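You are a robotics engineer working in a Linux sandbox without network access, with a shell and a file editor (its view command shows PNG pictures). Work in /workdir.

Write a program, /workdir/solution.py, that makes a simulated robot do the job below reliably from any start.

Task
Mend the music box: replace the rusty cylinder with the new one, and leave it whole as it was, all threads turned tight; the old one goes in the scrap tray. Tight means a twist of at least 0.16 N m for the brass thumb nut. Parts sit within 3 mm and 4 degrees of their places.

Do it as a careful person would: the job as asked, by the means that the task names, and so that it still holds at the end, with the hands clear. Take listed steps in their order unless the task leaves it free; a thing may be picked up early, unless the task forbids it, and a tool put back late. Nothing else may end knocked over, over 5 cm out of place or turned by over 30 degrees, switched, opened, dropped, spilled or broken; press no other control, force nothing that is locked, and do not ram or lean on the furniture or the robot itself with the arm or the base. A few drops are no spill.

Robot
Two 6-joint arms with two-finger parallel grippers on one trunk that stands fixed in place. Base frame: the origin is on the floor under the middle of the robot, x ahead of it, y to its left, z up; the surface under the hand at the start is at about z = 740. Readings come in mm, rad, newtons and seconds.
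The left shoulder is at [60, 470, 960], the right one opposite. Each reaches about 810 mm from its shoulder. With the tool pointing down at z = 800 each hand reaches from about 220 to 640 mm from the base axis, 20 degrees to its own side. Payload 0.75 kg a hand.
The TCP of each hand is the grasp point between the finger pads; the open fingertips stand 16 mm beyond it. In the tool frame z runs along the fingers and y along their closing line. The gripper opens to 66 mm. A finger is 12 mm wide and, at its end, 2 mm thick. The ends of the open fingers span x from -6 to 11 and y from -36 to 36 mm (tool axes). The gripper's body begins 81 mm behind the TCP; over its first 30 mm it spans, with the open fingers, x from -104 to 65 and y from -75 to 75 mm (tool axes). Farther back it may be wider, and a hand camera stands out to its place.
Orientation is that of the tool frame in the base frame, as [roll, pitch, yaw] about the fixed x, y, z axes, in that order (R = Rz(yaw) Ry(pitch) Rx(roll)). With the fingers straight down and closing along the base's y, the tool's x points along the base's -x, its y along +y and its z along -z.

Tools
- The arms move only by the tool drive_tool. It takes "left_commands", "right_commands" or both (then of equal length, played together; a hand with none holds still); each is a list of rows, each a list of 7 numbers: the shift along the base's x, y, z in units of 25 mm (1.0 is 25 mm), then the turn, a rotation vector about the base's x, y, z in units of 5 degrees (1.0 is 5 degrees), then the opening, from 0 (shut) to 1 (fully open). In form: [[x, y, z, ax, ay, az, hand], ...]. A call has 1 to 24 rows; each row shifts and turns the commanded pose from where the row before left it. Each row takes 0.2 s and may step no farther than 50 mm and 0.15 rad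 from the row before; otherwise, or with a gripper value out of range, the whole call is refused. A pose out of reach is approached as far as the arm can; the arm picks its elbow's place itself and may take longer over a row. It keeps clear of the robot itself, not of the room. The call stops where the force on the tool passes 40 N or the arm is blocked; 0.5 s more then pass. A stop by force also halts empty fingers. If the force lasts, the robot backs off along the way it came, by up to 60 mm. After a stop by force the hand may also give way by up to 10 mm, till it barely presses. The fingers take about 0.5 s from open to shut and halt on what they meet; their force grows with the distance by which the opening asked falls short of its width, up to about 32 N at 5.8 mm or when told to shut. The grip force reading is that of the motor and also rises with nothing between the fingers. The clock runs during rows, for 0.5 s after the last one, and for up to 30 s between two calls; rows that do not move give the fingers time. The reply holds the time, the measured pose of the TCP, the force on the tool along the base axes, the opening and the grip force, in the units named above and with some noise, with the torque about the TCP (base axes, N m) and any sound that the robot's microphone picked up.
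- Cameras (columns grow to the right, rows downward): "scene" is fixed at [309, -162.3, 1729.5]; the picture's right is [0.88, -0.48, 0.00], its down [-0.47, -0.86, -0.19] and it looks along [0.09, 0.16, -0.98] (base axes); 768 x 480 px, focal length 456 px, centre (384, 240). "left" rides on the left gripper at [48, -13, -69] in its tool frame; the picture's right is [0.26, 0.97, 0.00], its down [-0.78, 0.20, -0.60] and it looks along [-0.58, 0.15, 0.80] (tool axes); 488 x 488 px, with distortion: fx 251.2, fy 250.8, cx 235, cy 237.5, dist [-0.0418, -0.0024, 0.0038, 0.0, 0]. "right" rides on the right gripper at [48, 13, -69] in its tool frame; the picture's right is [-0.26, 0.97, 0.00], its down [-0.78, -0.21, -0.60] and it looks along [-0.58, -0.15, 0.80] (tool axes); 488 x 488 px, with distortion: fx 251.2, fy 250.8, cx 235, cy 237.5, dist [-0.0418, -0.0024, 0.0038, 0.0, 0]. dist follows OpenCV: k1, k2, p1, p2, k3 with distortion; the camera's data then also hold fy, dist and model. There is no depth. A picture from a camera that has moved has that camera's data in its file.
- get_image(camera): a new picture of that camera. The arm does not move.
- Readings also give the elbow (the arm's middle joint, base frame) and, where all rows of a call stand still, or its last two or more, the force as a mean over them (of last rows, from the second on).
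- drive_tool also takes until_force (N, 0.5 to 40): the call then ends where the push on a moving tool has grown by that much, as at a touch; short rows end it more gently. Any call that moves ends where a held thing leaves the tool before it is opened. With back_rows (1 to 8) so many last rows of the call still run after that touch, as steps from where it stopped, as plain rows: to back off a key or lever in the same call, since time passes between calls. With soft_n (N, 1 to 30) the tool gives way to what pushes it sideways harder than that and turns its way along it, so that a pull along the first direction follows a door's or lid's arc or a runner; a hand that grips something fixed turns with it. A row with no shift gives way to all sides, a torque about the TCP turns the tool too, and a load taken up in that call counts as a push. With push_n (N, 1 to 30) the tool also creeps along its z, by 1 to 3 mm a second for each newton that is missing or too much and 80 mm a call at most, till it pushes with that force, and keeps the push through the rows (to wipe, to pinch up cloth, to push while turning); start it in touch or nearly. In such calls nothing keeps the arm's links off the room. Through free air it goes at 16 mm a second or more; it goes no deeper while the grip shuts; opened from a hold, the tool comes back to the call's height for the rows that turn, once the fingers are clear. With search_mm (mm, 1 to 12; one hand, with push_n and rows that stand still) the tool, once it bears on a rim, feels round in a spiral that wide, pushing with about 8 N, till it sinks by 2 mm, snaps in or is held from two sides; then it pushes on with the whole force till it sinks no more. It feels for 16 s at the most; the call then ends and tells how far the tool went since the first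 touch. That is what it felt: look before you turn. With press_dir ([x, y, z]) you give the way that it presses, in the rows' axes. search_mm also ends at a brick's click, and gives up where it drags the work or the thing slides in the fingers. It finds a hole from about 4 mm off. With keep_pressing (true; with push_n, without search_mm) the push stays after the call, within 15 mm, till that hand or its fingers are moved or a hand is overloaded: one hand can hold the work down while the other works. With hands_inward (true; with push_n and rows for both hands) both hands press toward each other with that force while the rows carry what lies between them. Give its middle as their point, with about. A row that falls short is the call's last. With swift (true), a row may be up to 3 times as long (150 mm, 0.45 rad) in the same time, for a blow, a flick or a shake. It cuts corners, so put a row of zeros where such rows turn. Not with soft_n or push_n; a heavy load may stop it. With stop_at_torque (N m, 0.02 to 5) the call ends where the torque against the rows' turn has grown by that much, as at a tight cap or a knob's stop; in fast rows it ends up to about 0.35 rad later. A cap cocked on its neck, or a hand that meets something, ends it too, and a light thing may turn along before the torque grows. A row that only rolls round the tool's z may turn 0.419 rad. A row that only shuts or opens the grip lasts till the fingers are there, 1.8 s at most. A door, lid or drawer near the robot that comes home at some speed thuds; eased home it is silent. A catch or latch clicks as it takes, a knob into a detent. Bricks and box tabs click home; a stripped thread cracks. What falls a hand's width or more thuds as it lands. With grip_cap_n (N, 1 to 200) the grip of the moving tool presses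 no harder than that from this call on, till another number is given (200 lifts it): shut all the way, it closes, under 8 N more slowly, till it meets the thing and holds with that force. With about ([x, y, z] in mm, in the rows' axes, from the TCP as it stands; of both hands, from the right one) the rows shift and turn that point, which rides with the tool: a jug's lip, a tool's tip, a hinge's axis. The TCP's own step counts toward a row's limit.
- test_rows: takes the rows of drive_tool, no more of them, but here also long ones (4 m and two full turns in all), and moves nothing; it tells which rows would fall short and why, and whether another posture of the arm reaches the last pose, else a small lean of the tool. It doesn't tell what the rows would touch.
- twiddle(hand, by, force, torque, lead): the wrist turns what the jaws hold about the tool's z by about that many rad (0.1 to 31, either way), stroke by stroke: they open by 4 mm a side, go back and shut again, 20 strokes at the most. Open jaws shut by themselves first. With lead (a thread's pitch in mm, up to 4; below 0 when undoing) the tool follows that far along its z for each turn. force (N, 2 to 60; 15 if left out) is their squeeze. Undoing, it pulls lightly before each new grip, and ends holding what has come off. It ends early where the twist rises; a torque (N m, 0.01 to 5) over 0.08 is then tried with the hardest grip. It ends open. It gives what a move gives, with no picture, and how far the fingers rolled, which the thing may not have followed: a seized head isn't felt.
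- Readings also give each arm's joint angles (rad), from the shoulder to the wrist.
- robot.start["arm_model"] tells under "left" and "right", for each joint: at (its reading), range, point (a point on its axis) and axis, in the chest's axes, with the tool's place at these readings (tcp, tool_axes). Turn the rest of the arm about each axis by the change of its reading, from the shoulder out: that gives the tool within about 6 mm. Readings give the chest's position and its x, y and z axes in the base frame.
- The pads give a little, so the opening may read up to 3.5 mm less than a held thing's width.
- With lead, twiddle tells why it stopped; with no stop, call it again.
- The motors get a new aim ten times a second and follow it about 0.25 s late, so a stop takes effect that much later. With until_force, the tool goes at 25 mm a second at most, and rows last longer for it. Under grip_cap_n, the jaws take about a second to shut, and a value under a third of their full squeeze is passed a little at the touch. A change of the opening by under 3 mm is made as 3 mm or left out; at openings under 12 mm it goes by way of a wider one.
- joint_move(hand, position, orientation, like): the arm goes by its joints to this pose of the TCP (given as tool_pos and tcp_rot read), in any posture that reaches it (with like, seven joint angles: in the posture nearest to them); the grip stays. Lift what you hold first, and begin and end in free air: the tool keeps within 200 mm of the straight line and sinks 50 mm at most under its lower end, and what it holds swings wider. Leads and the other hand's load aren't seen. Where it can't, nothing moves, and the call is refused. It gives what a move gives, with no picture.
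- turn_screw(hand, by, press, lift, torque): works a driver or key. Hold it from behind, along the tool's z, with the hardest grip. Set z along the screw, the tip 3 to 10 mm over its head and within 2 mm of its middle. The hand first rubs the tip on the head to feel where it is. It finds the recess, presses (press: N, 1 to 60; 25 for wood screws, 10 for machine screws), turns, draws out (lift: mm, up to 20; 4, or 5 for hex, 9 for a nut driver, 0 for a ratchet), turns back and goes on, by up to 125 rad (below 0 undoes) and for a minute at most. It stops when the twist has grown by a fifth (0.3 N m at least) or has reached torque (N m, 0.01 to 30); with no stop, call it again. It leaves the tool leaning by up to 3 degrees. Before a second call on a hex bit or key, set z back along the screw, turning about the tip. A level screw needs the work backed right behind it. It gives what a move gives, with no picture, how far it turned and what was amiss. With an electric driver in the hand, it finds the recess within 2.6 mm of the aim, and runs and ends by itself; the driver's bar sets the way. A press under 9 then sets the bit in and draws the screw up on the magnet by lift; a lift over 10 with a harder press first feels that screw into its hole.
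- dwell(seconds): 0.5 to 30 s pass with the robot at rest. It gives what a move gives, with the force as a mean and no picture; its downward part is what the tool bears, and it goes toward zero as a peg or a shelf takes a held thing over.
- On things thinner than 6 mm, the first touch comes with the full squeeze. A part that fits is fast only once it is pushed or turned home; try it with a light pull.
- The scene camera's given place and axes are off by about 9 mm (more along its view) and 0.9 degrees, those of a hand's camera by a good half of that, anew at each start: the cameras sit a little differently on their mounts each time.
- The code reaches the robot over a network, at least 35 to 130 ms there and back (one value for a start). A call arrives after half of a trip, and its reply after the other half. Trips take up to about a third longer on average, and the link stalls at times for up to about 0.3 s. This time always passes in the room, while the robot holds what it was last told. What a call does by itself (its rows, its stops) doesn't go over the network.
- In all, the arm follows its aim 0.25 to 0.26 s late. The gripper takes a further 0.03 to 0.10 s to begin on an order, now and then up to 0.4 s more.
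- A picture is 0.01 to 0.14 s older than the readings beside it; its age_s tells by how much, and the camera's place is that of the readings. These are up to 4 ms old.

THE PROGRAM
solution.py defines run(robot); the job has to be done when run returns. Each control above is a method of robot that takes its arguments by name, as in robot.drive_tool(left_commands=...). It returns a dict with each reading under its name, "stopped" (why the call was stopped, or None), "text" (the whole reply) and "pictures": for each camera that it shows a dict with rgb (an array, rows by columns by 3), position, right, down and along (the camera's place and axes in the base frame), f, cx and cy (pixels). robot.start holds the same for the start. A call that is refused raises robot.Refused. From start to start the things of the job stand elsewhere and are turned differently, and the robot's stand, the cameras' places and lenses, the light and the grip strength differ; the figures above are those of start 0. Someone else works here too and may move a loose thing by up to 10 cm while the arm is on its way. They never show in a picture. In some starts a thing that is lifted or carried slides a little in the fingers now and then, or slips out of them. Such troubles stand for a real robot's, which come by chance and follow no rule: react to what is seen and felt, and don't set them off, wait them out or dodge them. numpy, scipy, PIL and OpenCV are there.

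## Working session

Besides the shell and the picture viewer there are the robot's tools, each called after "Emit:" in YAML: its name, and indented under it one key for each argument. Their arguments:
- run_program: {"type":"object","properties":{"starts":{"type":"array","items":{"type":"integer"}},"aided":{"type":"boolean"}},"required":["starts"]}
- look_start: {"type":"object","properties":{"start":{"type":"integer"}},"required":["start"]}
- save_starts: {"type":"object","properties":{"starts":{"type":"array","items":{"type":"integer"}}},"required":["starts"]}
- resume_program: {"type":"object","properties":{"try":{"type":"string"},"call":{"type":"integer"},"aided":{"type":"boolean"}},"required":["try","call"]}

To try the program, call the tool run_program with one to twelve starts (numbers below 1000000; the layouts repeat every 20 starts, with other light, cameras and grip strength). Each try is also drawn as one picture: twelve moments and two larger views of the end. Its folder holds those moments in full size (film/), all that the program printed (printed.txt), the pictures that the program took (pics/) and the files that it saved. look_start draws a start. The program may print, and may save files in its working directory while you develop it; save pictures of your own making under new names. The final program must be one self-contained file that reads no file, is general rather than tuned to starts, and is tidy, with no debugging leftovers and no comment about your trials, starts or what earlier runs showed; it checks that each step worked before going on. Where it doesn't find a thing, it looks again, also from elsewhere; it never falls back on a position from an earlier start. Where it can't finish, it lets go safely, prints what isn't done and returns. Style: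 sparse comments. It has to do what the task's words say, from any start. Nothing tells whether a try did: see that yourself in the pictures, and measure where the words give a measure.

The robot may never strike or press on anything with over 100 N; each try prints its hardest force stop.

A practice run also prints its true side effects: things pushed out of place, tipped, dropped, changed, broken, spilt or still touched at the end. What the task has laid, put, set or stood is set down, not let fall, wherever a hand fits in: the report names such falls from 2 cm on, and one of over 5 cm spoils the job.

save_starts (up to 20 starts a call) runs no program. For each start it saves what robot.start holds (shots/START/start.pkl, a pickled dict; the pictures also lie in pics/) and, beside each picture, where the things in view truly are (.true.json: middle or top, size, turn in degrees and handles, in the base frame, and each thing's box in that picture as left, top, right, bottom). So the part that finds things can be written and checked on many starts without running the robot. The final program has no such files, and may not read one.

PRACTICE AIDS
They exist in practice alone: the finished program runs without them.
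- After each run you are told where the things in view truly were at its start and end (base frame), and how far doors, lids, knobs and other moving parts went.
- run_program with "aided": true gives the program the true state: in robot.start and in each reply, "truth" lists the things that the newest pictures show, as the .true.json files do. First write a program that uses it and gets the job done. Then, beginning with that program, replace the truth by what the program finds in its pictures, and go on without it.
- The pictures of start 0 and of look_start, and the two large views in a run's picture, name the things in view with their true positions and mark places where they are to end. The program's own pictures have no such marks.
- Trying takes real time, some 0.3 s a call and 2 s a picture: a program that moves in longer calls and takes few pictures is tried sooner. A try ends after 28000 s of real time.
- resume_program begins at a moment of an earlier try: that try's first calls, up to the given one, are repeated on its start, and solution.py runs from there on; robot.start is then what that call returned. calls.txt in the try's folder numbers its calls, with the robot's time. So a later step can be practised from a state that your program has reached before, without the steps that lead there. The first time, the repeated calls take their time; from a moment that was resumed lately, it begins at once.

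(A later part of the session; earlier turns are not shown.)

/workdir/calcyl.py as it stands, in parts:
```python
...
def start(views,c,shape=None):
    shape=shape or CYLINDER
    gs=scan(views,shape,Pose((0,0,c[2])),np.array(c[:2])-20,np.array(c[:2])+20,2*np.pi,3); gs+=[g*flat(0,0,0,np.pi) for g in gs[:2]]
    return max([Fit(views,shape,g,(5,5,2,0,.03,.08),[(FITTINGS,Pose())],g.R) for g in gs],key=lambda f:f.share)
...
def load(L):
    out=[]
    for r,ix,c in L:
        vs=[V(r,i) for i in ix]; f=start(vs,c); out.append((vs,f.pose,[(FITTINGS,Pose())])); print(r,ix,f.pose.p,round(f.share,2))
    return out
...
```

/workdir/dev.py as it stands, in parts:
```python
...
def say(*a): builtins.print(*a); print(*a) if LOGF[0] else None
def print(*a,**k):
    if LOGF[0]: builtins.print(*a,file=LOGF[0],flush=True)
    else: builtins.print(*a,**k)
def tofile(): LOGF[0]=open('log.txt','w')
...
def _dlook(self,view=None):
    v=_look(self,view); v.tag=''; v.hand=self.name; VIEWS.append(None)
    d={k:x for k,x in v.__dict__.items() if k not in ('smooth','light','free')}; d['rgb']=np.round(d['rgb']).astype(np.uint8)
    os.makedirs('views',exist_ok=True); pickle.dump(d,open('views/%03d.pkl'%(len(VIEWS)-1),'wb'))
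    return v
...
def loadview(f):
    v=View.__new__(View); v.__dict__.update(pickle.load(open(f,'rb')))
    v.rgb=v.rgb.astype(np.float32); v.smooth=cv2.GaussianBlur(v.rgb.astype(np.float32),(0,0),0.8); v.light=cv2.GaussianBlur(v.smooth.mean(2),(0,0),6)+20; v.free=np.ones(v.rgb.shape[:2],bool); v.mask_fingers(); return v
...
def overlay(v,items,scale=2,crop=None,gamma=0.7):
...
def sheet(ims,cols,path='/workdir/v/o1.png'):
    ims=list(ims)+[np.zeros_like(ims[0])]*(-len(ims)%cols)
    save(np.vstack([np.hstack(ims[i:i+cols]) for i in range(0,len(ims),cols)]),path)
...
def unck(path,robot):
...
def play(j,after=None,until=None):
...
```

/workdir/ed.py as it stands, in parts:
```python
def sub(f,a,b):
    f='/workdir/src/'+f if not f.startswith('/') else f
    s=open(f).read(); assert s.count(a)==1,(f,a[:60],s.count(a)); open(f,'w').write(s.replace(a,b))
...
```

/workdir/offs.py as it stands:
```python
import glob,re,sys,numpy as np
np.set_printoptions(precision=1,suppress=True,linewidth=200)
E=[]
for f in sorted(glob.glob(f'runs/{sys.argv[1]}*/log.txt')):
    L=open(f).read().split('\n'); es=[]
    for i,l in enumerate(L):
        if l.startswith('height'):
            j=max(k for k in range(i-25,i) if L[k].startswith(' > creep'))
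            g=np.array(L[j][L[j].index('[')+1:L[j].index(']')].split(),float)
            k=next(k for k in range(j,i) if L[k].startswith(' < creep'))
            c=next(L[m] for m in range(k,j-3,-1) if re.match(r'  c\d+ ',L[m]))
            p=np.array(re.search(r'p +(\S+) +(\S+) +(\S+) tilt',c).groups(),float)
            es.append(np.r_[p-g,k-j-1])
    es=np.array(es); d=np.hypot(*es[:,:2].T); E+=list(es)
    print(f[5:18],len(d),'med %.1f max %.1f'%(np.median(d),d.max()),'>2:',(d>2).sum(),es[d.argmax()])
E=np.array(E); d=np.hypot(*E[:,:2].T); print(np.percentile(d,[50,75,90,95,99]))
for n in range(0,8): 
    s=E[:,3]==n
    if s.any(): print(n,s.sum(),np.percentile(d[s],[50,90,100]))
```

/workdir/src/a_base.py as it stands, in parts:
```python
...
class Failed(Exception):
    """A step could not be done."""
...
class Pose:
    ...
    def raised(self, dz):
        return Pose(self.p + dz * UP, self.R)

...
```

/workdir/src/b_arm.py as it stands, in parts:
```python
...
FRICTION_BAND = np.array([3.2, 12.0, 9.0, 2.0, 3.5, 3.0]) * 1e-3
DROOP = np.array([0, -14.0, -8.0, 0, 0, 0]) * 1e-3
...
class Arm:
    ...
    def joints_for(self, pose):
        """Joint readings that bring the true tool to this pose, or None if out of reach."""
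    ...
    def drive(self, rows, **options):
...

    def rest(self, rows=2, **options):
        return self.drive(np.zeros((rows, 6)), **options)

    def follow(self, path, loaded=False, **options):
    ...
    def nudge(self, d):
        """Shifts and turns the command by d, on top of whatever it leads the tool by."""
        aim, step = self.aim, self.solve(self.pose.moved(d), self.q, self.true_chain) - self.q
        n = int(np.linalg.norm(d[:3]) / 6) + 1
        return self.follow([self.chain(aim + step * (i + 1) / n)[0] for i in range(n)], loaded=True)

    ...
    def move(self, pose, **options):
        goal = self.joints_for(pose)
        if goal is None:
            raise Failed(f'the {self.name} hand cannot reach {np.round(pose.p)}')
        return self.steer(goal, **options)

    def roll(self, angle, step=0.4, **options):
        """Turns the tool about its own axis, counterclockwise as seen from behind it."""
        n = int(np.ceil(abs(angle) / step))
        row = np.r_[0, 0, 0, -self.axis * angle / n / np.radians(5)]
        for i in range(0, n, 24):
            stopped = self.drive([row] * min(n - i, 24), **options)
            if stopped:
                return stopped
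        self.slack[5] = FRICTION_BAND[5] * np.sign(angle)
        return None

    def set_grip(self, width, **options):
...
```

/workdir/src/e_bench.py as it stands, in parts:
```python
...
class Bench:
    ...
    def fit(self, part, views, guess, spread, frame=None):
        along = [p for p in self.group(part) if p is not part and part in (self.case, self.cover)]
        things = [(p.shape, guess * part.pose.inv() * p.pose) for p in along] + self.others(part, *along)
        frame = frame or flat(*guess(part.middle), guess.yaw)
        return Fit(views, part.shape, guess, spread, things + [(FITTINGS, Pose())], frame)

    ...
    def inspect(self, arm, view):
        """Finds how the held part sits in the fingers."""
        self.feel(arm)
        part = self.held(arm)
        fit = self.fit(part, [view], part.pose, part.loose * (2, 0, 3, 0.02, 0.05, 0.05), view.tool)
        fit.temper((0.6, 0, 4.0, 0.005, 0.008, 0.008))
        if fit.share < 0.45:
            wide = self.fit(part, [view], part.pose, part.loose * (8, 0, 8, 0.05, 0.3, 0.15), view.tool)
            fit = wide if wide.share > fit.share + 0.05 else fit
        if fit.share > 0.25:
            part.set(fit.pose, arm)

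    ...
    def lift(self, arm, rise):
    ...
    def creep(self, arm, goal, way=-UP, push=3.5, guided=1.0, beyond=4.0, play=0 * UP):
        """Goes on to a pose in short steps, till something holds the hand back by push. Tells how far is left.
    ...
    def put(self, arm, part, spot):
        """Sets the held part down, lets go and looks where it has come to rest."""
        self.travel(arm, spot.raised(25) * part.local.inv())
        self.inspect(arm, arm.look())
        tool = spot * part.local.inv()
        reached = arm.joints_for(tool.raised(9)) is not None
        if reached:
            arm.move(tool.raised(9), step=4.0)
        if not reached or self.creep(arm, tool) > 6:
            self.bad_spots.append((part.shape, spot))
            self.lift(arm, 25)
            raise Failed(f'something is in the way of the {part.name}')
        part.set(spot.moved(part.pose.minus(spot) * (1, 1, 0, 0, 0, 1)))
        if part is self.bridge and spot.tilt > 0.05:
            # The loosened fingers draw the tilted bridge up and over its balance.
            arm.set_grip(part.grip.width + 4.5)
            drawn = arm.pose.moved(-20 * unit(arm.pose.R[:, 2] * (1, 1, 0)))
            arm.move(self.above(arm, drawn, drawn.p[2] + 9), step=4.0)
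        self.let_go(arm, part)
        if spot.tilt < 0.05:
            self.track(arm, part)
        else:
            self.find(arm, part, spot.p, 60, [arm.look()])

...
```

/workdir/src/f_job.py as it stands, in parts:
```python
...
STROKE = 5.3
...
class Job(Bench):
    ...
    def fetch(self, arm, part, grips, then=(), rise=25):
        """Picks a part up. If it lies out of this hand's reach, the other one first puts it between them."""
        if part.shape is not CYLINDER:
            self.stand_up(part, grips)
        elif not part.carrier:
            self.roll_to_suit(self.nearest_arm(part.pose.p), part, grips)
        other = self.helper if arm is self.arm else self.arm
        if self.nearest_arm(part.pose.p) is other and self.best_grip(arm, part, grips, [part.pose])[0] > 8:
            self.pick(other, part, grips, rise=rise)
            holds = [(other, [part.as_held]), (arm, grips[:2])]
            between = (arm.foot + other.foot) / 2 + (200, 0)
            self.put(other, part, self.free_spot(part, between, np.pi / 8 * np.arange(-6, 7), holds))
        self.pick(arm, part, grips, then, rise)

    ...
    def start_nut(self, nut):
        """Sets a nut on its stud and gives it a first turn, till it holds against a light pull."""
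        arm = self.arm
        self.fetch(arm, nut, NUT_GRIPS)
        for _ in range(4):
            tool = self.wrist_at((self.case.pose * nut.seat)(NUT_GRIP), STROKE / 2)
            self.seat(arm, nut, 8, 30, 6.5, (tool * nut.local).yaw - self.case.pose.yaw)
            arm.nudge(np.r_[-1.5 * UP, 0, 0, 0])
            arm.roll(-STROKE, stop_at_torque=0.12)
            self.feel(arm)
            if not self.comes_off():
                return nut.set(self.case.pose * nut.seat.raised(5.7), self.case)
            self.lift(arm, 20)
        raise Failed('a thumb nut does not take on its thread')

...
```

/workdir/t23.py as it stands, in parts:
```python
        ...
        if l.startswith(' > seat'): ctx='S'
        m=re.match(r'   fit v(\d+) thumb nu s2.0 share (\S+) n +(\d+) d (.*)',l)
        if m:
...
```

```bash
cd /workdir && cat sol_res.py res.txt ed.py; nproc; cat > t49.py <<'E'
from dev import *
import re,sys
from multiprocessing import Pool
def one(a):
    f,n,sh=a
    v=loadview(f.replace('log.txt','views/%03d.pkl'%n))
    g=v.tool*NUT_GRIPS[0].tool.inv()
    nar=Fit([v],NUT,g,(2,0,3,0,0,0),[],v.tool)
    w0=Fit([v],NUT,g,(8,0,8,0,0,0),[],v.tool)
    w=Fit([v],NUT,g,(8,0,8,0,0.3,0),[],v.tool)
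    w2=Fit([v],NUT,w.pose,(2,0,3,0,0.1,0),[],v.tool)
    out=f'{f[5:17]} v{n} log {sh:.2f}'
    for k in (nar,w0,w,w2):
        l=v.tool.inv()*k.pose
        out+=' | %.2f x%4.1f z%4.1f t%5.1f'%(k.share,*l(21*UP)[[0,2]],np.degrees(np.arctan2(l.R[0,2],-l.R[2,2])))
    return out
jobs=[]
for f in sorted(glob.glob('runs/066*/log.txt')):
    for l in open(f):
        m=re.match(r'   fit v(\d+) thumb nu s2.0 share (\S+)',l)
        if m: jobs.append((f,int(m[1]),float(m[2])))
jobs=[j for i,j in enumerate(jobs) if j[2]<0.5 or i%4==0]
with Pool(4) as p: print('\n'.join(p.map(one,jobs)))
E
python3 t49.py
```

```text
import sys; sys.path.insert(0,'/workdir')
from dev import *
def run(robot):
    tofile()
    L=[l.split() for l in open('/workdir/res.txt') if l.strip()]
    def dt(l): return abs(pickle.load(open(glob.glob(f'/workdir/runs/{l[0]}*/ck_mishap{l[1]}.pkl')[0],'rb'))[2].cell.reading['t']-robot.start['t'])
    r,n,after,until=min(L,key=dt); say('resume',r,n)
    j=unck(f'{r}*/ck_mishap{n}.pkl',robot)
    play(j,after,until)
051_start257 1 survey open
051_start259 5 bridge2 on0
051_start256 1 slid nut1
def sub(f,a,b):
    f='/workdir/src/'+f if not f.startswith('/') else f
    s=open(f).read(); assert s.count(a)==1,(f,a[:60],s.count(a)); open(f,'w').write(s.replace(a,b))
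def swap(f,start,end,b):
    f='/workdir/src/'+f; s=open(f).read(); assert s.count(start)==1,(start,s.count(start)); i=s.index(start); k=s.index(end,i+1) if end else len(s)
    open(f,'w').write(s[:i]+b+s[k:])
2
066_start432 v27 log 0.50 | 0.52 x 0.7 z 9.7 t -0.0 | 0.52 x 0.7 z 9.7 t -0.0 | 0.55 x 0.7 z 9.7 t -0.2 | 0.53 x 0.7 z 9.7 t -0.7
066_start432 v39 log 0.29 | 0.50 x 2.5 z 8.5 t -0.0 | 0.51 x 2.6 z 8.4 t -0.0 | 0.55 x 2.5 z 8.5 t  1.4 | 0.54 x 2.5 z 8.4 t  1.3
066_start432 v77 log 0.54 | 0.54 x-0.8 z 8.1 t -0.0 | 0.54 x-0.8 z 8.1 t -0.0 | 0.54 x-0.8 z 8.1 t -0.4 | 0.54 x-0.8 z 8.1 t -0.5
066_start432 v90 log 0.58 | 0.58 x-2.1 z 7.7 t -0.0 | 0.58 x-2.1 z 7.7 t -0.0 | 0.61 x-2.3 z 7.8 t  1.4 | 0.61 x-2.3 z 7.8 t  1.4
066_start432 v91 log 0.48 | 0.48 x-2.1 z 7.6 t -0.0 | 0.48 x-2.1 z 7.6 t -0.0 | 0.49 x-2.1 z 7.6 t -0.6 | 0.50 x-2.1 z 7.6 t -0.6
066_start432 v92 log 0.45 | 0.45 x-2.2 z 7.8 t -0.0 | 0.45 x-2.3 z 7.9 t -0.0 | 0.46 x-2.2 z 7.9 t -0.8 | 0.46 x-2.2 z 7.8 t -0.7
066_start433 v27 log 0.30 | 0.44 x 2.3 z 8.8 t  0.0 | 0.44 x 2.3 z 8.8 t  0.0 | 0.49 x 2.3 z 8.8 t  2.9 | 0.49 x 2.3 z 8.9 t  2.9
066_start433 v39 log 0.26 | 0.47 x 2.1 z 9.8 t  0.0 | 0.47 x 2.1 z 9.8 t  0.0 | 0.50 x 2.0 z 9.9 t  2.0 | 0.51 x 2.0 z 9.9 t  1.8
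066_start433 v78 log 0.50 | 0.50 x-1.0 z 8.4 t  0.0 | 0.50 x-1.0 z 8.4 t  0.0 | 0.53 x-0.9 z 8.4 t -1.0 | 0.53 x-0.9 z 8.4 t -1.0
066_start433 v91 log 0.47 | 0.47 x-0.9 z 9.4 t -0.0 | 0.47 x-0.9 z 9.5 t -0.0 | 0.49 x-0.8 z 9.3 t -1.0 | 0.49 x-0.8 z 9.3 t -1.0
066_start434 v36 log 0.48 | 0.56 x 0.3 z 9.0 t  0.0 | 0.56 x 0.3 z 9.0 t  0.0 | 0.57 x 0.3 z 9.0 t -0.6 | 0.57 x 0.3 z 9.0 t -0.6
066_start434 v48 log 0.11 | 0.51 x 4.2 z 8.6 t  0.0 | 0.51 x 4.2 z 8.5 t  0.0 | 0.55 x 4.2 z 8.5 t  0.7 | 0.53 x 4.2 z 8.5 t  0.6
066_start434 v85 log 0.66 | 0.66 x 0.0 z 8.7 t  0.0 | 0.66 x 0.0 z 8.7 t  0.0 | 0.67 x-0.1 z 8.8 t  0.9 | 0.67 x-0.1 z 8.8 t  0.9
066_start434 v96 log 0.60 | 0.13 x-2.3 z 5.1 t  0.0 | 0.18 x 6.5 z 9.8 t  0.0 | 0.23 x 5.4 z10.0 t 16.6 | 0.24 x 5.5 z 9.8 t 15.7
066_start434 v109 log 0.56 | 0.16 x 4.4 z 5.0 t  0.0 | 0.18 x 5.7 z 1.6 t  0.0 | 0.19 x 5.8 z 1.4 t -0.3 | 0.19 x 5.7 z 1.5 t -0.3
066_start434 v111 log 0.48 | 0.48 x-1.1 z 9.3 t  0.0 | 0.48 x-1.1 z 9.3 t  0.0 | 0.50 x-1.0 z 9.2 t -1.0 | 0.50 x-1.0 z 9.2 t -1.0
066_start434 v112 log 0.47 | 0.47 x-1.2 z 9.4 t  0.0 | 0.47 x-1.2 z 9.4 t  0.0 | 0.49 x-1.0 z 9.3 t -1.1 | 0.49 x-1.0 z 9.3 t -1.1
066_start435 v43 log 0.48 | 0.10 x-1.3 z15.2 t  0.0 | 0.12 x 3.6 z17.8 t  0.0 | 0.11 x 6.4 z 9.3 t 17.0 | 0.17 x 7.5 z 5.6 t 20.7
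066_start435 v57 log 0.09 | 0.30 x 3.1 z 9.3 t  0.0 | 0.30 x 3.2 z 9.2 t  0.0 | 0.63 x 3.5 z 9.2 t 14.1 | 0.64 x 3.0 z 9.9 t 15.6
066_start435 v58 log 0.29 | 0.29 x 3.1 z 9.2 t  0.0 | 0.28 x 3.1 z 9.1 t  0.0 | 0.58 x 3.5 z 9.1 t 14.1 | 0.56 x 1.9 z 9.5 t 27.1
066_start435 v59 log 0.27 | 0.28 x 3.0 z 9.0 t  0.0 | 0.28 x 3.0 z 8.9 t  0.0 | 0.57 x 3.4 z 9.1 t 14.8 | 0.57 x 1.7 z 9.4 t 29.5
066_start435 v60 log 0.27 | 0.25 x 3.0 z 9.0 t  0.0 | 0.25 x 3.0 z 9.0 t  0.0 | 0.56 x 3.4 z 9.2 t 14.8 | 0.56 x 1.8 z 9.0 t 30.1
066_start435 v61 log 0.25 | 0.22 x 3.0 z 9.1 t  0.0 | 0.22 x 3.0 z 9.1 t  0.0 | 0.62 x 3.4 z 9.0 t 14.9 | 0.55 x 1.8 z 9.3 t 29.2
066_start435 v62 log 0.27 | 0.26 x 3.1 z 5.6 t  0.0 | 0.27 x 3.1 z 5.6 t  0.0 | 0.61 x 3.2 z 5.9 t 20.6 | 0.56 x 2.4 z 5.9 t 28.2
066_start435 v63 log 0.23 | 0.25 x 4.0 z 4.4 t  0.0 | 0.23 x 5.7 z 7.3 t  0.0 | 0.73 x 3.2 z 5.0 t 27.3 | 0.66 x 3.0 z 4.7 t 30.7
066_start437 v46 log 0.30 | 0.49 x 2.5 z12.1 t  0.0 | 0.49 x 2.5 z12.1 t  0.0 | 0.46 x 2.5 z12.2 t  4.2 | 0.46 x 2.4 z12.2 t  4.5
066_start437 v58 log 0.37 | 0.53 x-1.1 z 8.9 t  0.0 | 0.53 x-1.1 z 8.9 t  0.0 | 0.54 x-1.1 z 8.9 t -0.5 | 0.54 x-1.1 z 9.0 t -0.5
066_start437 v108 log 0.48 | 0.15 x-1.1 z14.4 t -0.0 | 0.23 x-5.7 z26.0 t -0.0 | 0.24 x-5.1 z25.1 t  5.6 | 0.44 x-4.6 z33.7 t  3.8
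066_start437 v121 log 0.60 | 0.17 x 0.2 z15.9 t -0.0 | 0.13 x 7.3 z-1.6 t -0.0 | 0.14 x 6.7 z-1.4 t -2.7 | 0.14 x 6.5 z-1.4 t -2.3
066_start438 v51 log 0.51 | 0.55 x-0.7 z 9.7 t -0.0 | 0.55 x-0.7 z 9.8 t -0.0 | 0.56 x-0.6 z 9.7 t -0.3 | 0.56 x-0.6 z 9.7 t -0.3
066_start438 v63 log 0.44 | 0.50 x 2.3 z 7.8 t -0.0 | 0.50 x 2.4 z 7.8 t -0.0 | 0.52 x 2.4 z 7.8 t  0.9 | 0.52 x 2.4 z 7.8 t  0.9
066_start438 v101 log 0.46 | 0.46 x-0.9 z 8.9 t -0.0 | 0.46 x-0.9 z 8.9 t -0.0 | 0.47 x-0.8 z 8.9 t -0.6 | 0.47 x-0.8 z 8.9 t -0.6
066_start438 v114 log 0.54 | 0.54 x-0.8 z 7.0 t -0.0 | 0.54 x-0.8 z 7.0 t -0.0 | 0.55 x-0.7 z 7.0 t -0.6 | 0.55 x-0.7 z 7.0 t -0.6
066_start439 v41 log 0.37 | 0.40 x 2.4 z 9.7 t  0.0 | 0.41 x 2.5 z 9.7 t  0.0 | 0.47 x 2.2 z 9.7 t  3.3 | 0.47 x 2.2 z 9.7 t  3.2
066_start439 v53 log 0.41 | 0.32 x 3.4 z 9.7 t  0.0 | 0.32 x 3.5 z 9.7 t  0.0 | 0.58 x 3.5 z 9.6 t  7.8 | 0.57 x 3.5 z 9.6 t  7.9
066_start439 v89 log 0.57 | 0.25 x 4.0 z10.1 t  0.0 | 0.25 x 4.1 z 9.8 t  0.0 | 0.27 x 6.6 z 7.1 t 10.2 | 0.31 x 6.4 z 5.8 t 17.6
066_start439 v102 log 0.49 | 0.08 x 0.2 z 8.5 t  0.0 | 0.19 x 9.5 z 5.0 t  0.0 | 0.24 x 5.5 z15.9 t 12.6 | 0.28 x 3.1 z20.8 t 14.5
066_start439 v104 log 0.49 | 0.49 x 0.7 z 8.7 t  0.0 | 0.49 x 0.7 z 8.7 t  0.0 | 0.51 x 0.8 z 8.7 t -1.1 | 0.51 x 0.8 z 8.7 t -1.1
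066_start440 v43 log 0.29 | 0.43 x 3.4 z 8.3 t  0.0 | 0.43 x 3.4 z 8.3 t  0.0 | 0.48 x 3.3 z 8.6 t  1.8 | 0.49 x 3.3 z 8.4 t  2.1
066_start440 v55 log 0.10 | 0.19 x 3.3 z 4.9 t -0.0 | 0.46 x 5.1 z11.1 t -0.0 | 0.47 x 5.1 z11.1 t  0.1 | 0.47 x 5.1 z11.2 t  0.7
066_start440 v100 log 0.54 | 0.54 x-0.2 z 7.6 t  0.0 | 0.54 x-0.2 z 7.6 t  0.0 | 0.56 x-0.1 z 7.6 t -0.9 | 0.56 x-0.1 z 7.6 t -0.9
066_start440 v113 log 0.52 | 0.52 x-0.8 z 8.3 t -0.0 | 0.52 x-0.9 z 8.3 t -0.0 | 0.53 x-0.8 z 8.3 t -0.4 | 0.53 x-0.8 z 8.3 t -0.4
066_start440 v114 log 0.46 | 0.46 x-0.9 z 8.3 t -0.0 | 0.46 x-0.9 z 8.3 t -0.0 | 0.47 x-0.8 z 8.2 t -0.6 | 0.47 x-0.8 z 8.2 t -0.6
066_start441 v42 log 0.48 | 0.49 x 1.3 z 9.2 t  0.0 | 0.50 x 1.3 z 9.2 t  0.0 | 0.52 x 1.2 z 9.3 t  0.9 | 0.52 x 1.2 z 9.3 t  0.9
066_start441 v54 log 0.28 | 0.41 x 3.1 z 6.6 t -0.0 | 0.41 x 3.1 z 6.6 t -0.0 | 0.49 x 2.9 z 6.8 t  2.9 | 0.49 x 2.9 z 6.8 t  2.9
066_start441 v91 log 0.46 | 0.14 x 2.8 z12.2 t -0.0 | 0.16 x 1.9 z15.8 t -0.0 | 0.16 x 2.6 z12.6 t -2.9 | 0.16 x 2.7 z12.5 t -2.9
066_start441 v94 log 0.48 | 0.48 x-0.1 z 8.9 t -0.0 | 0.48 x-0.1 z 8.9 t -0.0 | 0.51 x 0.0 z 8.8 t -1.4 | 0.51 x 0.0 z 8.8 t -1.4
066_start441 v104 log 0.52 | 0.21 x 2.3 z13.7 t  0.0 | 0.21 x 2.2 z14.0 t  0.0 | 0.21 x 3.4 z13.3 t 27.3 | 0.18 x 3.4 z13.4 t 26.6
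066_start441 v107 log 0.44 | 0.44 x-0.5 z 8.0 t -0.0 | 0.44 x-0.5 z 8.0 t -0.0 | 0.46 x-0.3 z 7.8 t -1.2 | 0.46 x-0.3 z 7.8 t -1.2
066_start442 v46 log 0.42 | 0.53 x 1.0 z 8.4 t -0.0 | 0.53 x 1.0 z 8.4 t -0.0 | 0.54 x 1.2 z 8.3 t -1.2 | 0.54 x 1.2 z 8.3 t -1.2
066_start442 v58 log 0.28 | 0.50 x 1.9 z 8.1 t -0.0 | 0.50 x 1.9 z 8.1 t -0.0 | 0.54 x 1.8 z 8.1 t  0.9 | 0.51 x 1.9 z 8.1 t  0.4
066_start442 v96 log 0.49 | 0.49 x-1.8 z 8.5 t -0.0 | 0.49 x-1.8 z 8.5 t -0.0 | 0.51 x-1.7 z 8.4 t -0.8 | 0.51 x-1.7 z 8.4 t -0.8
066_start442 v109 log 0.50 | 0.50 x-0.1 z 7.9 t -0.0 | 0.50 x-0.1 z 7.9 t -0.0 | 0.52 x-0.1 z 7.9 t -1.0 | 0.52 x-0.1 z 7.9 t -1.0
066_start442 v110 log 0.47 | 0.46 x-0.1 z 8.0 t -0.0 | 0.46 x-0.1 z 8.0 t -0.0 | 0.48 x-0.0 z 7.9 t -1.1 | 0.49 x-0.0 z 7.9 t -1.2
066_start443 v37 log 0.48 | 0.58 x 0.5 z 8.8 t  0.0 | 0.58 x 0.5 z 8.8 t  0.0 | 0.59 x 0.5 z 8.9 t -0.8 | 0.59 x 0.5 z 8.9 t -0.8
066_start443 v49 log 0.34 | 0.36 x 3.9 z 9.5 t  0.0 | 0.36 x 4.0 z 9.4 t  0.0 | 0.60 x 4.1 z 9.5 t  6.8 | 0.60 x 4.1 z 9.5 t  6.9
066_start443 v85 log 0.62 | 0.12 x 5.3 z 6.7 t  0.0 | 0.12 x 5.5 z 5.7 t  0.0 | 0.14 x 6.3 z 6.8 t  5.5 | 0.14 x 6.5 z 6.6 t  6.2
066_start443 v98 log 0.60 | 0.13 x-1.2 z 9.5 t  0.0 | 0.18 x 3.7 z 1.9 t  0.0 | 0.21 x 4.0 z 3.5 t 29.9 | 0.27 x 5.6 z 1.2 t 35.1
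```

```bash
cd /workdir && cp -r src src_bak066 && python3 - <<'E'
from ed import *
sub('b_arm.py','''    def rest(self, rows=2, **options):
        return self.drive(np.zeros((rows, 6)), **options)
''','''    def stay(self, rows, **options):
        """Plays rows that leave the wrist's command where it is. The joints may yet creep toward it."""
        aim = self.aim
        stopped = self.drive(rows, **options)
        if not stopped:
            self.slack = aim - self.q - DROOP
        return stopped

    def rest(self, rows=2, **options):
        return self.stay(np.zeros((rows, 6)), **options)
''')
sub('b_arm.py','''        for i in range(0, n, 24):
            stopped = self.drive([row] * min(n - i, 24), **options)
            if stopped:
                return stopped
        self.slack[5] = FRICTION_BAND[5] * np.sign(angle)
        return None
''','''        for i in range(0, n, 24):
            stopped = self.stay([row] * min(n - i, 24), **options)
            if stopped:
                return stopped
            self.slack[5] = FRICTION_BAND[5] * np.sign(angle)
        return None
''')
sub('e_bench.py','''            wide = self.fit(part, [view], part.pose, part.loose * (8, 0, 8, 0.05, 0.3, 0.15), view.tool)
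''','''            spread = part.loose * (8, 0, 8, 0.05, 0, 0.15) + (0, 0, 0, 0, 0.3, 0)
            wide = self.fit(part, [view], part.pose, spread, view.tool)
''')
sub('e_bench.py','''        reached = arm.joints_for(tool.raised(9)) is not None
        if reached:
            arm.move(tool.raised(9), step=4.0)
        if not reached or self.creep(arm, tool) > 6:
''','''        doubt = min(6 + 6 * sum(shape is part.shape for shape, _ in self.bad_spots), 18)
        reached = arm.joints_for(tool.raised(doubt + 3)) is not None
        if reached:
            arm.move(tool.raised(doubt + 3), step=4.0)
        if not reached or self.creep(arm, tool) > doubt:
''')
sub('f_job.py','''(arm.foot + other.foot) / 2 + (200, 0)''','''(arm.foot + other.foot) / 2 + (255, 0)''')
sub('f_job.py','''            arm.nudge(np.r_[-1.5 * UP, 0, 0, 0])
            arm.roll(-STROKE, stop_at_torque=0.12)
''','''            if nut.local.tilt < np.pi - 0.1:
                self.lift(arm, 20)
                raise Failed('a thumb nut sits askew in the fingers')
            arm.nudge(np.r_[-1.5 * UP, 0, 0, 0])
            arm.roll(-STROKE, stop_at_torque=0.12)
''')
E
cat > sol_res.py <<'E'
import sys; sys.path.insert(0,'/workdir')
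from dev import *
def run(robot):
    tofile()
    L=[l.split() for l in open('/workdir/res.txt') if l.strip()]
    def dt(l): return abs(pickle.load(open(glob.glob(f'/workdir/runs/{l[0]}*/ck_{l[1]}.pkl')[0],'rb'))[2].cell.reading['t']-robot.start['t'])
    r,n,after,until=min(L,key=dt); say('resume',r,n)
    j=unck(f'{r}*/ck_{n}.pkl',robot)
    play(j,after,until)
E
cat > res.txt <<'E'
066_start438 slid slid nut1
066_start435 mishap2 nut0 nut1
E
grep checkpoint runs/066_start438/log.txt | head -5; cp sol_res.py solution.py; cat dry.py | head -60
```

```text
== checkpoint survey call 41 t 64.8
== checkpoint open call 74 t 107.6
== checkpoint slid call 146 t 158.4
== checkpoint nut0 call 261 t 304.2
== checkpoint nut1 call 371 t 456.1
"""kinematic dry run of the planning on all layouts"""
import sys,io,contextlib,time
import dev
from lay import *
class R:
    def __init__(s,st): s.start=st; s.n=0
def fake_follow(self,path,loaded=False,**k):
    for P in path:
        self.q=self.solve(P,self.q+DROOP,self.chain)-DROOP; TR.append((self.name,self.pose.p))
    return None
def fake_steer(self,goal,**k):
    a=self.pose; self.q=goal.copy(); TR.append((self.name,a.p,self.pose.p)); return None
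Arm.steer=fake_steer; Arm.relax=lambda s:None; Arm.settle=lambda s,p,*a,**k: s.move(p)
def fake_roll(s,a,**k): s.q[5]+=a
Arm.roll=fake_roll
def fake_grip(s,w,**k): s.grip=w/66
Arm.set_grip=fake_grip; Arm.rest=lambda s,*a,**k:None
Arm.opening=property(lambda s:s.grip*66 if s.grip else 25.)
Arm.look=lambda s,*a:None; Arm.view=None
Bench.track=lambda s,*a,**k:0; Bench.inspect=lambda s,*a:None; Bench.feel=lambda s,*a:None
def fake_close(s,arm,part): arm.grip=0; return True
Bench.close=fake_close
def fake_creep(s,arm,goal,*a,**k): arm.move(goal); return 0
Bench.creep=fake_creep
class FF:
    share=1;count=0;chi=0
    def __init__(s,p): s.pose=p
    def temper(s,*a): return s
Bench.fit=lambda s,part,v,g,*a,**k:FF(g); Bench.clutter=lambda s,*a:0
Job.regrip=lambda s,nut,a:(s.arm.move(s.wrist_at(nut.pose(NUT_GRIP),a)),6.)[1]
Bench.find=lambda s,*a,**k:None
def fake_draw(s,goal,*a):
    t=s.arm.pose.moved(goal.p-s.case.pose.p); s.case.set(goal); s.arm.move(t); return True
Job.draw=fake_draw; Job.comes_off=lambda s:True
def fake_screw(s,nut):
    Job.comes_off=lambda s:False
    s.start_nut(nut); s.regrip(nut,2.65); s.let_go(s.arm,nut,s.case.pose*nut.seat,s.case)
    Job.comes_off=lambda s:True
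Job.screw_on=fake_screw; Arm.nudge=lambda s,*a:None
def setup(s,jit=None):
    B,t,case,fl,fr=layout(s); st=pickle.load(open(f'/workdir/shots/{s}/start.pkl','rb'))
    j=Job(R(st)); j.cell.base=B.inv()
    j.arm,j.helper=j.cell.arms
    n=t['new cylinder']; tr=t['scrap tray']; tr=flat(*tr.p[:2],746,tr.yaw)
    if jit: case,n,tr=jit(j,case,n,tr)
    j.case.set(case); j.home=case; j.new.set(n); j.tray.set(tr)
    for part, seat in zip((j.cover, j.bridge, j.old, *j.nuts),(COVER_SEAT, BRIDGE_SEAT, CYLINDER_SEAT, *NUT_SEATS)): part.set(case * seat, j.case)
    return j
def draw(j,im,col,parts=None):
    px=lambda P:np.round(np.c_[(640-P[:,1])*.34,(250-P[:,0])*.34]).astype(np.int32)
    for sh,po in parts:
        if sh is FITTINGS:
            for q in px(sh.skin): im[q[1],q[0]]=col
        else: cv2.polylines(im,[cv2.convexHull(px(po(sh.skin)))],True,col)
    return px
TR=[]
def one(s,jit=None):
    j=setup(s,jit); TR.clear(); im=np.zeros((170,370,3),np.uint8); msg='ok'; t0=time.time()
    px=draw(j,im,(110,110,110),j.things()); cv2.polylines(im,[px(np.array([[-180,-420],[180,-420],[180,440],[-180,440]]))],True,(60,60,255))
    def snap(col,*ps): draw(j,im,col,[(p.shape,p.pose) for p in ps])
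```

Emit:
resume_program:
  try: "066_start438"
  call: 146
  aided: true

```text
start 438: the program ran to its end; ended at 499 s after 279 calls; force stops 0; side effects: none; picture: runs/067_start438/film.png
truly, at the start (base frame, mm): walnut music box case middle [473.0, 114.0, 788.0], turned -132.0 degrees; new cylinder middle [372.0, -260.0, 767.0], turned -90.0 degrees; steel bridge middle [489.0, 114.0, 830.0], turned -132.0 degrees; glazed cover middle [480.0, 122.0, 832.0], turned -132.0 degrees; brass thumb nut middle [544.0, 175.0, 836.0], turned -132.0 degrees; brass thumb nut middle [435.0, 53.0, 836.0], turned -132.0 degrees; rusty cylinder middle [489.0, 114.0, 815.0], turned -132.0 degrees; scrap tray top [531.0, -241.0, 750.0], turned -118.0 degrees; blue craft board middle [451.0, -20.0, 755.0], turned -90.0 degrees; scrap tray middle [531.0, -241.0, 759.0], turned -118.0 degrees
truly, at the end (base frame, mm): walnut music box case middle [455.0, 274.0, 788.0], turned -132.0 degrees; new cylinder middle [372.0, -259.0, 767.0], turned -90.0 degrees; steel bridge middle [471.0, 274.0, 830.0], turned -132.0 degrees; glazed cover middle [470.0, 507.0, 787.0], turned -178.0 degrees; brass thumb nut middle [609.0, 371.0, 759.0], turned 128.0 degrees; brass thumb nut middle [398.0, 375.0, 759.0], turned 111.0 degrees; rusty cylinder middle [471.0, 274.0, 815.0], turned -132.0 degrees; scrap tray top [531.0, -241.0, 750.0], turned -118.0 degrees; scrap tray middle [531.0, -241.0, 759.0], turned -118.0 degrees; blue craft board middle [451.0, -19.0, 755.0], turned -90.0 degrees
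resume 066_start438 slid
done 425 499.0 cpu 7 MB 176
```

```bash
cd /workdir && python3 offs.py 067; python3 digest.py 067; grep -A14 "^height" runs/067_start438/log.txt | cut -c1-110 | sed -n 16,75p
```

```text
067_start438/ 16 med 1.4 max 2.8 >2: 4 [-2.7  0.8 -2.   5. ]
[1.4 2.  2.4 2.6 2.8]
3 2 [2.4 2.5 2.6]
4 4 [1.7 2.2 2.3]
5 8 [0.9 2.2 2.8]
6 1 [0.3 0.3 0.3]
===== 067_start438
nut0 298 R h0.7 left-1.9 h2.1 h3.0 h4.0 h5.0 h5.8 h6.7 h6.9 [v51 thumb nu s8 0.46 -6 4 -4 6 8 -0] left-3.5 [v52 thumb nu s4 0.60 5 -4 0 0 0 -0] | nut1 425 R h0.1 h1.2 left-1.7 h2.1 h2.9 h3.8 h4.7 h5.6 h6.5 | 
--
height 2.074401154125084
  c181 t198 l n14 p   76.9  364.1  853.2 tilt 0.9 q5  2.64 op 25.0 F  -2.6   1.3   9.4 Tz -0.01 
  c182 t199 l n1 p   77.6  363.7  852.3 tilt 0.5 q5  2.65 op 36.0 F  -2.6   0.3   0.7 Tz  0.00 
  c183 t200 l n5 p   77.2  363.7  869.2 tilt 0.9 q5  2.65 op 36.0 F   0.2  -0.4  -2.4 Tz  0.01 
  c184 t204 l n14 p   81.0  363.3  874.1 tilt 0.2 q5 -2.64 op 36.0 F   6.5  -0.7  -1.3 Tz -0.01 
  look v45 grid 2023 0.96 [0.22 0.23 0.09 0.12 0.05 0.28]
   fit v45 case     s1.5 share 0.44 n 347 d  -0.7   0.3   0.0 |   0.0   0.0   0.1
   fit v45 thumb nu s0.5 share 0.51 n 179 d  -0.3   0.0   0.2 |   0.0   0.0   0.0
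  c186 t206 l n5 p   78.5  363.0  866.6 tilt 0.2 q5 -2.65 op 36.0 F   1.2   0.5   1.2 Tz  0.01 
 > creep l [ 78.3 362.9 855.5]    
  c187 t206 l n1 p   78.8  362.9  864.8 tilt 0.2 q5 -2.65 op 36.0 F   0.5   0.2   1.9 Tz -0.01 
  c188 t207 l n1 p   77.2  363.2  861.5 tilt 0.2 q5 -2.65 op 36.0 F   0.8  -0.7   1.3 Tz  0.02 
  c189 t208 l n1 p   76.8  363.1  858.0 tilt 0.2 q5 -2.65 op 36.0 F  -0.7   0.0   0.4 Tz  0.04 
  c190 t209 l n1 p   76.8  363.2  857.1 tilt 0.1 q5 -2.65 op 36.0 F  -0.7   0.3  -0.1 Tz  0.00 
  c191 t209 l n1 p   76.5  363.4  854.5 tilt 0.5 q5 -2.65 op 36.0 F  -3.5   0.9   0.8 Tz -0.01 
--
height 2.994515942252434
  c193 t214 l n14 p   77.6  363.6  854.7 tilt 0.9 q5  2.64 op 24.7 F  -5.4   2.5  10.1 Tz -0.04 
  c194 t214 l n1 p   79.0  361.6  854.3 tilt 0.3 q5  2.65 op 35.8 F   1.2   0.1   0.4 Tz  0.00 
  c195 t216 l n5 p   79.1  361.3  871.5 tilt 0.5 q5  2.65 op 35.8 F  -0.9  -0.6  -2.5 Tz -0.01 
  c196 t219 l n14 p   82.6  360.7  876.5 tilt 0.1 q5 -2.64 op 35.8 F   4.4  -1.0  -0.1 Tz -0.03 
  look v46 grid 2041 0.98 [ 0.1  -0.35  0.29 -0.03 -0.1   0.06]
   fit v46 case     s1.5 share 0.43 n 354 d  -0.3   0.5   0.0 |   0.0   0.0   0.2
   fit v46 thumb nu s0.5 share 0.53 n 178 d  -0.0  -0.1   0.2 |   0.0   0.0   0.0
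  c198 t221 l n6 p   78.0  363.8  865.1 tilt 0.1 q5 -2.65 op 35.8 F   4.9  -1.6   0.1 Tz -0.02 
 > creep l [ 78.  363.3 856.5]    
  c199 t222 l n1 p   78.0  364.0  864.4 tilt 0.2 q5 -2.65 op 35.8 F   3.3  -1.3  -1.1 Tz  0.03 
  c200 t223 l n1 p   79.2  363.7  864.7 tilt 0.5 q5 -2.65 op 35.8 F   3.8  -1.0   0.7 Tz  0.00 
  c201 t224 l n1 p   78.0  363.8  862.4 tilt 0.5 q5 -2.65 op 35.8 F   3.0  -1.4  -0.4 Tz -0.02 
  c202 t224 l n1 p   78.0  364.0  861.1 tilt 0.6 q5 -2.65 op 35.8 F   3.1  -1.2   0.1 Tz -0.02 
  c203 t225 l n1 p   77.8  363.6  861.1 tilt 0.7 q5 -2.65 op 35.8 F  -1.5   0.4  -0.7 Tz -0.01 
--
height 3.9548853889287585
  c212 t235 l n14 p   79.1  362.3  856.2 tilt 0.5 q5  2.64 op 24.5 F  -1.7   0.6   8.9 Tz -0.07 
  c213 t236 l n1 p   80.0  363.0  856.0 tilt 0.4 q5  2.65 op 36.5 F   0.5   0.4   1.1 Tz  0.00 
  c214 t238 l n5 p   81.1  362.9  875.8 tilt 0.2 q5  2.66 op 36.5 F   0.0  -0.5  -1.5 Tz  0.00 
  c215 t241 l n14 p   83.5  362.4  880.1 tilt 0.7 q5 -2.65 op 36.5 F   2.4  -0.7  -1.6 Tz  0.00 
  look v47 grid 1984 0.96 [-0.1   0.26  0.01  0.06 -0.08 -0.12]
   fit v47 case     s1.5 share 0.42 n 395 d   0.1  -0.6   0.0 |   0.0   0.0   0.2
   fit v47 thumb nu s0.5 share 0.51 n 177 d   0.3  -0.0   0.5 |   0.0   0.0   0.0
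  c217 t243 l n6 p   77.0  361.8  868.1 tilt 0.4 q5 -2.65 op 36.5 F  -0.3   0.0   1.1 Tz  0.00 
 > creep l [ 78.  363.  857.5]    
  c218 t244 l n1 p   76.6  361.9  866.4 tilt 0.3 q5 -2.65 op 36.5 F  -0.1   0.1   1.3 Tz -0.02 
  c219 t245 l n1 p   76.9  362.5  862.8 tilt 0.1 q5 -2.65 op 36.5 F  -1.7  -0.3   0.8 Tz -0.02 
  c220 t245 l n1 p   77.3  363.0  860.8 tilt 0.1 q5 -2.65 op 36.5 F   0.6  -0.2   1.4 Tz  0.03 
  c221 t246 l n1 p   76.8  362.8  858.6 tilt 0.2 q5 -2.65 op 36.5 F  -1.3   0.6   1.9 Tz  0.03 
  c222 t247 l n1 p   77.1  362.9  857.5 tilt 0.2 q5 -2.65 op 36.5 F  -1.2  -0.4   1.3 Tz  0.01 
--
height 5.026697124474822
  c224 t251 l n14 p   78.0  364.0  857.5 tilt 0.7 q5  2.64 op 24.5 F  -5.1   0.4   8.9 Tz -0.02 
  c225 t252 l n1 p   77.7  364.0  857.8 tilt 0.8 q5  2.64 op 24.5 F  -0.6  -0.9  -8.8 Tz -0.05 
  c226 t253 l n1 p   77.5  364.0  857.9 tilt 0.8 q5  2.65 op 24.5 F  -2.7  -1.5  -8.5 Tz  0.01 
  c227 t254 l n1 p   76.5  364.2  858.2 tilt 1.1 q5  2.65 op 36.5 F  -2.1   0.5  -1.5 Tz  0.02 
  c228 t255 l n5 p   77.2  364.5  877.5 tilt 1.2 q5  2.65 op 36.5 F   0.5  -0.8  -2.4 Tz -0.01 
  c229 t258 l n14 p   79.4  364.6  881.8 tilt 0.9 q5 -2.64 op 36.5 F   3.1  -0.6   0.6 Tz -0.05 
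  look v48 grid 2115 0.97 [-0.33 -0.28  0.05 -0.04 -0.04 -0.09]
   fit v48 case     s1.5 share 0.44 n 359 d  -0.2   0.0   0.0 |   0.0   0.0   0.1
   fit v48 thumb nu s0.5 share 0.52 n 176 d   0.3   0.2  -0.1 |   0.0   0.0   0.0
  c231 t260 l n6 p   78.0  364.4  867.7 tilt 0.1 q5 -2.66 op 36.5 F   0.1  -0.8   0.8 Tz  0.02 
```

```bash
cd /workdir && awk '/^height 5.8|^height 5.7/{f=1} f{print} /checkpoint nut0/{exit}' runs/067_start438/log.txt | cut -c1-110; cat > t48.py <<'E'
from dev import *
ims=[]
for i in (49,50,51,52):
    v=loadview('runs/067_start438/views/%03d.pkl'%i)
    ims.append(overlay(v,[],3,(v.tool((0,0,15)),230)))
sheet(ims,4)
E
python3 t48.py
```

```text
height 5.804880821392075
  c237 t268 l n14 p   76.8  364.4  858.9 tilt 0.7 q5  2.64 op 24.5 F  -3.3   1.9  11.0 Tz -0.03 
  c238 t269 l n1 p   76.5  364.4  859.2 tilt 0.8 q5  2.65 op 24.5 F  -1.4  -1.0  -8.8 Tz -0.03 
  c239 t270 l n1 p   76.5  364.4  859.2 tilt 0.8 q5  2.65 op 24.5 F   3.4  -1.2  -6.2 Tz  0.02 
  c240 t270 l n1 p   76.6  364.7  859.2 tilt 0.8 q5  2.64 op 36.5 F   1.5  -0.3  -0.1 Tz -0.05 
  c241 t272 l n5 p   78.1  364.9  879.7 tilt 0.9 q5  2.64 op 36.5 F  -0.2  -0.3  -2.1 Tz  0.01 
  c242 t275 l n14 p   79.8  365.1  883.7 tilt 0.4 q5 -2.64 op 36.5 F   3.4  -0.9  -1.0 Tz -0.03 
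  look v49 grid 2047 0.97 [ 0.16 -0.14 -0.02 -0.01 -0.03 -0.14]
   fit v49 case     s1.5 share 0.45 n 378 d  -0.1   0.1   0.0 |   0.0   0.0   0.2
   fit v49 thumb nu s0.5 share 0.51 n 176 d   0.3   0.2   0.4 |   0.0   0.0   0.0
  c244 t277 l n6 p   76.6  360.9  869.0 tilt 0.3 q5 -2.65 op 36.5 F   1.4   0.2   0.9 Tz  0.02 
 > creep l [ 77.7 363.2 859.2]    
  c245 t278 l n1 p   76.7  360.9  865.8 tilt 0.4 q5 -2.65 op 36.5 F   0.5  -0.5   2.6 Tz  0.02 
  c246 t279 l n1 p   77.3  361.3  864.0 tilt 0.6 q5 -2.65 op 36.5 F   1.9   0.3   0.6 Tz -0.05 
  c247 t280 l n1 p   76.7  363.2  860.7 tilt 0.3 q5 -2.65 op 36.5 F  -1.8  -0.8   0.9 Tz  0.00 
  c248 t280 l n1 p   76.3  363.6  858.6 tilt 0.3 q5 -2.65 op 36.5 F  -1.6  -0.2   0.9 Tz  0.03 
 < creep left -0.6
  c249 t281 l n1 p   76.4  362.9  858.3 tilt 0.3 q5 -2.64 op 24.5 F  -3.8   0.4   1.7 Tz  0.00 
height 6.687651020801638
  c250 t285 l n14 p   76.9  364.7  859.0 tilt 0.6 q5  2.64 op 24.5 F  -1.7  -0.1   8.8 Tz -0.09 
  c251 t286 l n1 p   76.8  364.7  859.2 tilt 0.7 q5  2.65 op 24.5 F  -0.2   0.4  -2.8 Tz -0.05 
  c252 t286 l n1 p   76.8  364.6  859.3 tilt 0.7 q5  2.65 op 24.5 F  -0.5   0.2  -6.1 Tz  0.00 
  c253 t287 l n1 p   76.7  364.6  859.4 tilt 0.7 q5  2.65 op 24.5 F   0.9  -0.1  -8.3 Tz  0.00 
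  c254 t288 l n1 p   76.8  364.7  859.2 tilt 0.7 q5  2.65 op 24.5 F   2.5  -1.7  -0.1 Tz  0.02 
  c255 t289 l n1 p   76.9  364.9  858.4 tilt 0.7 q5  2.65 op 36.5 F   4.4  -1.5  -1.1 Tz -0.03 
  c256 t290 l n5 p   77.9  365.3  876.3 tilt 0.6 q5  2.65 op 36.5 F   0.8  -0.1  -3.1 Tz -0.02 
  c257 t294 l n14 p   80.9  366.1  882.2 tilt 0.9 q5 -2.65 op 36.5 F   4.8  -1.7  -0.7 Tz -0.02 
  look v50 grid 1989 0.98 [ 0.2  -0.04  0.06 -0.02  0.02 -0.35]
   fit v50 case     s1.5 share 0.45 n 390 d  -0.3   0.1   0.0 |   0.0   0.0   0.1
   fit v50 thumb nu s0.5 share 0.54 n 177 d   0.3   0.2   0.8 |   0.0   0.0   0.0
  c259 t296 l n6 p   77.1  364.5  870.5 tilt 0.4 q5 -2.65 op 36.5 F   1.2   0.0   0.8 Tz  0.01 
 > creep l [ 77.5 363.4 859.4]    
  c260 t296 l n1 p   76.2  364.4  868.5 tilt 0.4 q5 -2.65 op 36.5 F   0.2  -0.1   1.1 Tz  0.01 
  c261 t297 l n1 p   76.2  364.3  864.3 tilt 0.2 q5 -2.65 op 36.5 F  -0.5   1.4   1.3 Tz  0.02 
  c262 t298 l n1 p   75.8  363.5  861.9 tilt 0.1 q5 -2.65 op 36.5 F  -1.8   0.7   1.9 Tz -0.01 
  c263 t299 l n1 p   75.6  363.5  860.2 tilt 0.3 q5 -2.65 op 36.5 F  -2.4   0.6   0.8 Tz  0.03 
 < creep left 0.8
  c264 t300 l n1 p   75.7  363.0  860.2 tilt 0.3 q5 -2.65 op 24.7 F  -5.5   1.3   0.6 Tz  0.03 
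height 6.909977418326207
  c265 t303 l n14 p   77.3  364.6  860.2 tilt 0.4 q5  2.64 op 24.5 F  -3.3   1.9   9.3 Tz -0.02 
  c266 t304 l n1 p   76.9  364.7  860.5 tilt 0.6 q5  2.64 op 24.5 F   0.0   0.1  -2.5 Tz  0.02 
  c267 t305 l n1 p   77.0  365.2  861.5 tilt 0.5 q5  2.64 op 24.5 F   1.0   0.2  -2.8 Tz -0.03 
  c268 t305 l n1 p   76.3  365.1  863.1 tilt 0.6 q5  2.64 op 24.5 F  -0.2  -0.2  -3.3 Tz -0.01 
  c269 t306 l n1 p   76.4  365.2  864.5 tilt 0.7 q5  2.64 op 24.5 F   0.1   0.0  -2.9 Tz  0.02 
 > lift l 
  c270 t308 l n8 p   76.6  365.1  879.7 tilt 0.9 q5  2.65 op 24.5 F  -0.1   0.3  -3.2 Tz -0.02 
  c271 t309 l n1 p   76.1  365.3  883.7 tilt 0.9 q5  2.64 op 24.5 F  -0.5   0.7  -2.7 Tz  0.03 
 > put l thumb nut [154. 404. 746.]
 > travel l [153.8 405.2 801.7]
  c272 t312 l n7 p  154.2  406.0  885.2 tilt 0.3 q5  2.53 op 24.5 F  -6.9   1.3  -1.5 Tz  0.00 
  c273 t314 l n7 p  151.9  403.7  799.2 tilt 0.6 q5  2.53 op 24.5 F  -0.9   0.1   1.6 Tz  0.02 
  look v51 grid 956 0.92 [ 1.45 -0.48  0.06  0.35  0.57 -0.12]
   fit v51 thumb nu s2.0 share 0.29 n 136 d  -0.6   0.5  -1.6 |   0.0   0.0   0.0
   fit v51 thumb nu s8.0 share 0.46 n 134 d  -5.5   4.5  -4.0 |   6.3   7.7  -0.1
  c275 t315 l n5 p  154.9  406.5  788.0 tilt 9.3 q5  2.45 op 24.5 F   6.2  -1.9  -2.1 Tz -0.02 
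 > creep l [154.6 404.6 781.2]
  c276 t316 l n1 p  154.5  406.7  787.3 tilt 9.5 q5  2.45 op 24.5 F   4.9   0.5  -1.7 Tz -0.02 
  c277 t317 l n1 p  154.6  406.7  787.1 tilt 9.6 q5  2.45 op 24.5 F   4.2   0.3  -1.4 Tz -0.05 
  c278 t318 l n1 p  155.4  405.3  787.2 tilt 9.7 q5  2.45 op 24.5 F   2.5   0.7  -1.9 Tz -0.04 
  c279 t318 l n1 p  155.9  405.1  787.0 tilt 9.9 q5  2.45 op 24.5 F   4.5  -0.1  -1.0 Tz -0.04 
  c280 t319 l n1 p  155.6  405.1  786.3 tilt 10.0 q5  2.45 op 24.5 F   4.4   0.6  -1.3 Tz -0.02 
  c281 t320 l n1 p  154.7  404.7  785.3 tilt 10.0 q5  2.45 op 24.5 F   2.1  -0.1  -1.7 Tz -0.01 
  c282 t321 l n1 p  154.6  404.6  785.3 tilt 10.0 q5  2.45 op 24.5 F   0.9   0.1  -0.2 Tz -0.02 
  c283 t321 l n1 p  153.8  403.4  785.9 tilt 9.8 q5  2.45 op 24.5 F  -2.4  -0.3  -0.6 Tz -0.01 
  c284 t322 l n1 p  153.9  403.4  785.9 tilt 9.8 q5  2.45 op 24.5 F  -5.0  -0.4   0.9 Tz -0.02 
  c285 t323 l n1 p  154.7  404.0  783.7 tilt 9.6 q5  2.45 op 24.5 F  -5.6   0.3  -0.5 Tz  0.03 
  c286 t324 l n1 p  154.5  403.6  782.9 tilt 9.6 q5  2.45 op 24.5 F  -3.1   0.2  -0.1 Tz  0.04 
  c287 t325 l n1 p  154.8  403.5  782.9 tilt 9.7 q5  2.45 op 24.5 F  -2.1   0.0   0.9 Tz -0.05 
  c288 t325 l n1 p  155.3  403.7  782.9 tilt 9.8 q5  2.44 op 24.5 F  -1.3   0.3  -0.2 Tz -0.06 
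  c289 t326 l n1 p  155.6  404.3  781.9 tilt 9.8 q5  2.44 op 24.5 F  -1.5   0.0   0.6 Tz -0.01 
  c290 t327 l n1 p  155.7  404.3  780.5 tilt 9.9 q5  2.44 op 24.5 F  -1.2  -0.8   0.0 Tz -0.01 
  c291 t328 l n1 p  154.9  404.7  777.8 tilt 9.7 q5  2.44 op 24.5 F  -3.7   0.2   0.2 Tz -0.03 
  c292 t328 l n1 p  155.9  404.5  777.8 tilt 9.9 q5  2.44 op 24.5 F  -1.0   0.1   1.8 Tz -0.02 
  c293 t329 l n1 p  156.0  404.6  777.7 tilt 9.9 q5  2.44 op 24.5 F  -3.1   0.9   3.9 Tz -0.03 
  c294 t330 l n1 p  156.0  404.6  777.7 tilt 9.9 q5  2.44 op 24.5 F  -2.5   1.0   4.2 Tz -0.01 
 < creep left -3.5
 > let_go l thumb nut
  c295 t331 l n1 p  156.2  405.0  777.6 tilt 9.8 q5  2.44 op 35.5 F  -0.2   0.4   0.9 Tz  0.03 
  c296 t332 l n5 p  152.8  407.5  813.8 tilt 10.1 q5  2.44 op 35.5 F   4.7  -1.1  -2.5 Tz  0.00 
  c297 t333 l n2 p  149.2  411.9  838.1 tilt 10.0 q5  2.45 op 66.0 F   4.4  -0.4  -1.8 Tz  0.02 
  look v52 grid 1302 0.96 [ 0.2  -0.15 -0.07  0.03 -0.16  0.01]
   fit v52 thumb nu s4.0 share 0.60 n 161 d   5.0  -3.8   0.0 |   0.0   0.0  -0.1
== checkpoint nut0 call 298 t 333.4
```

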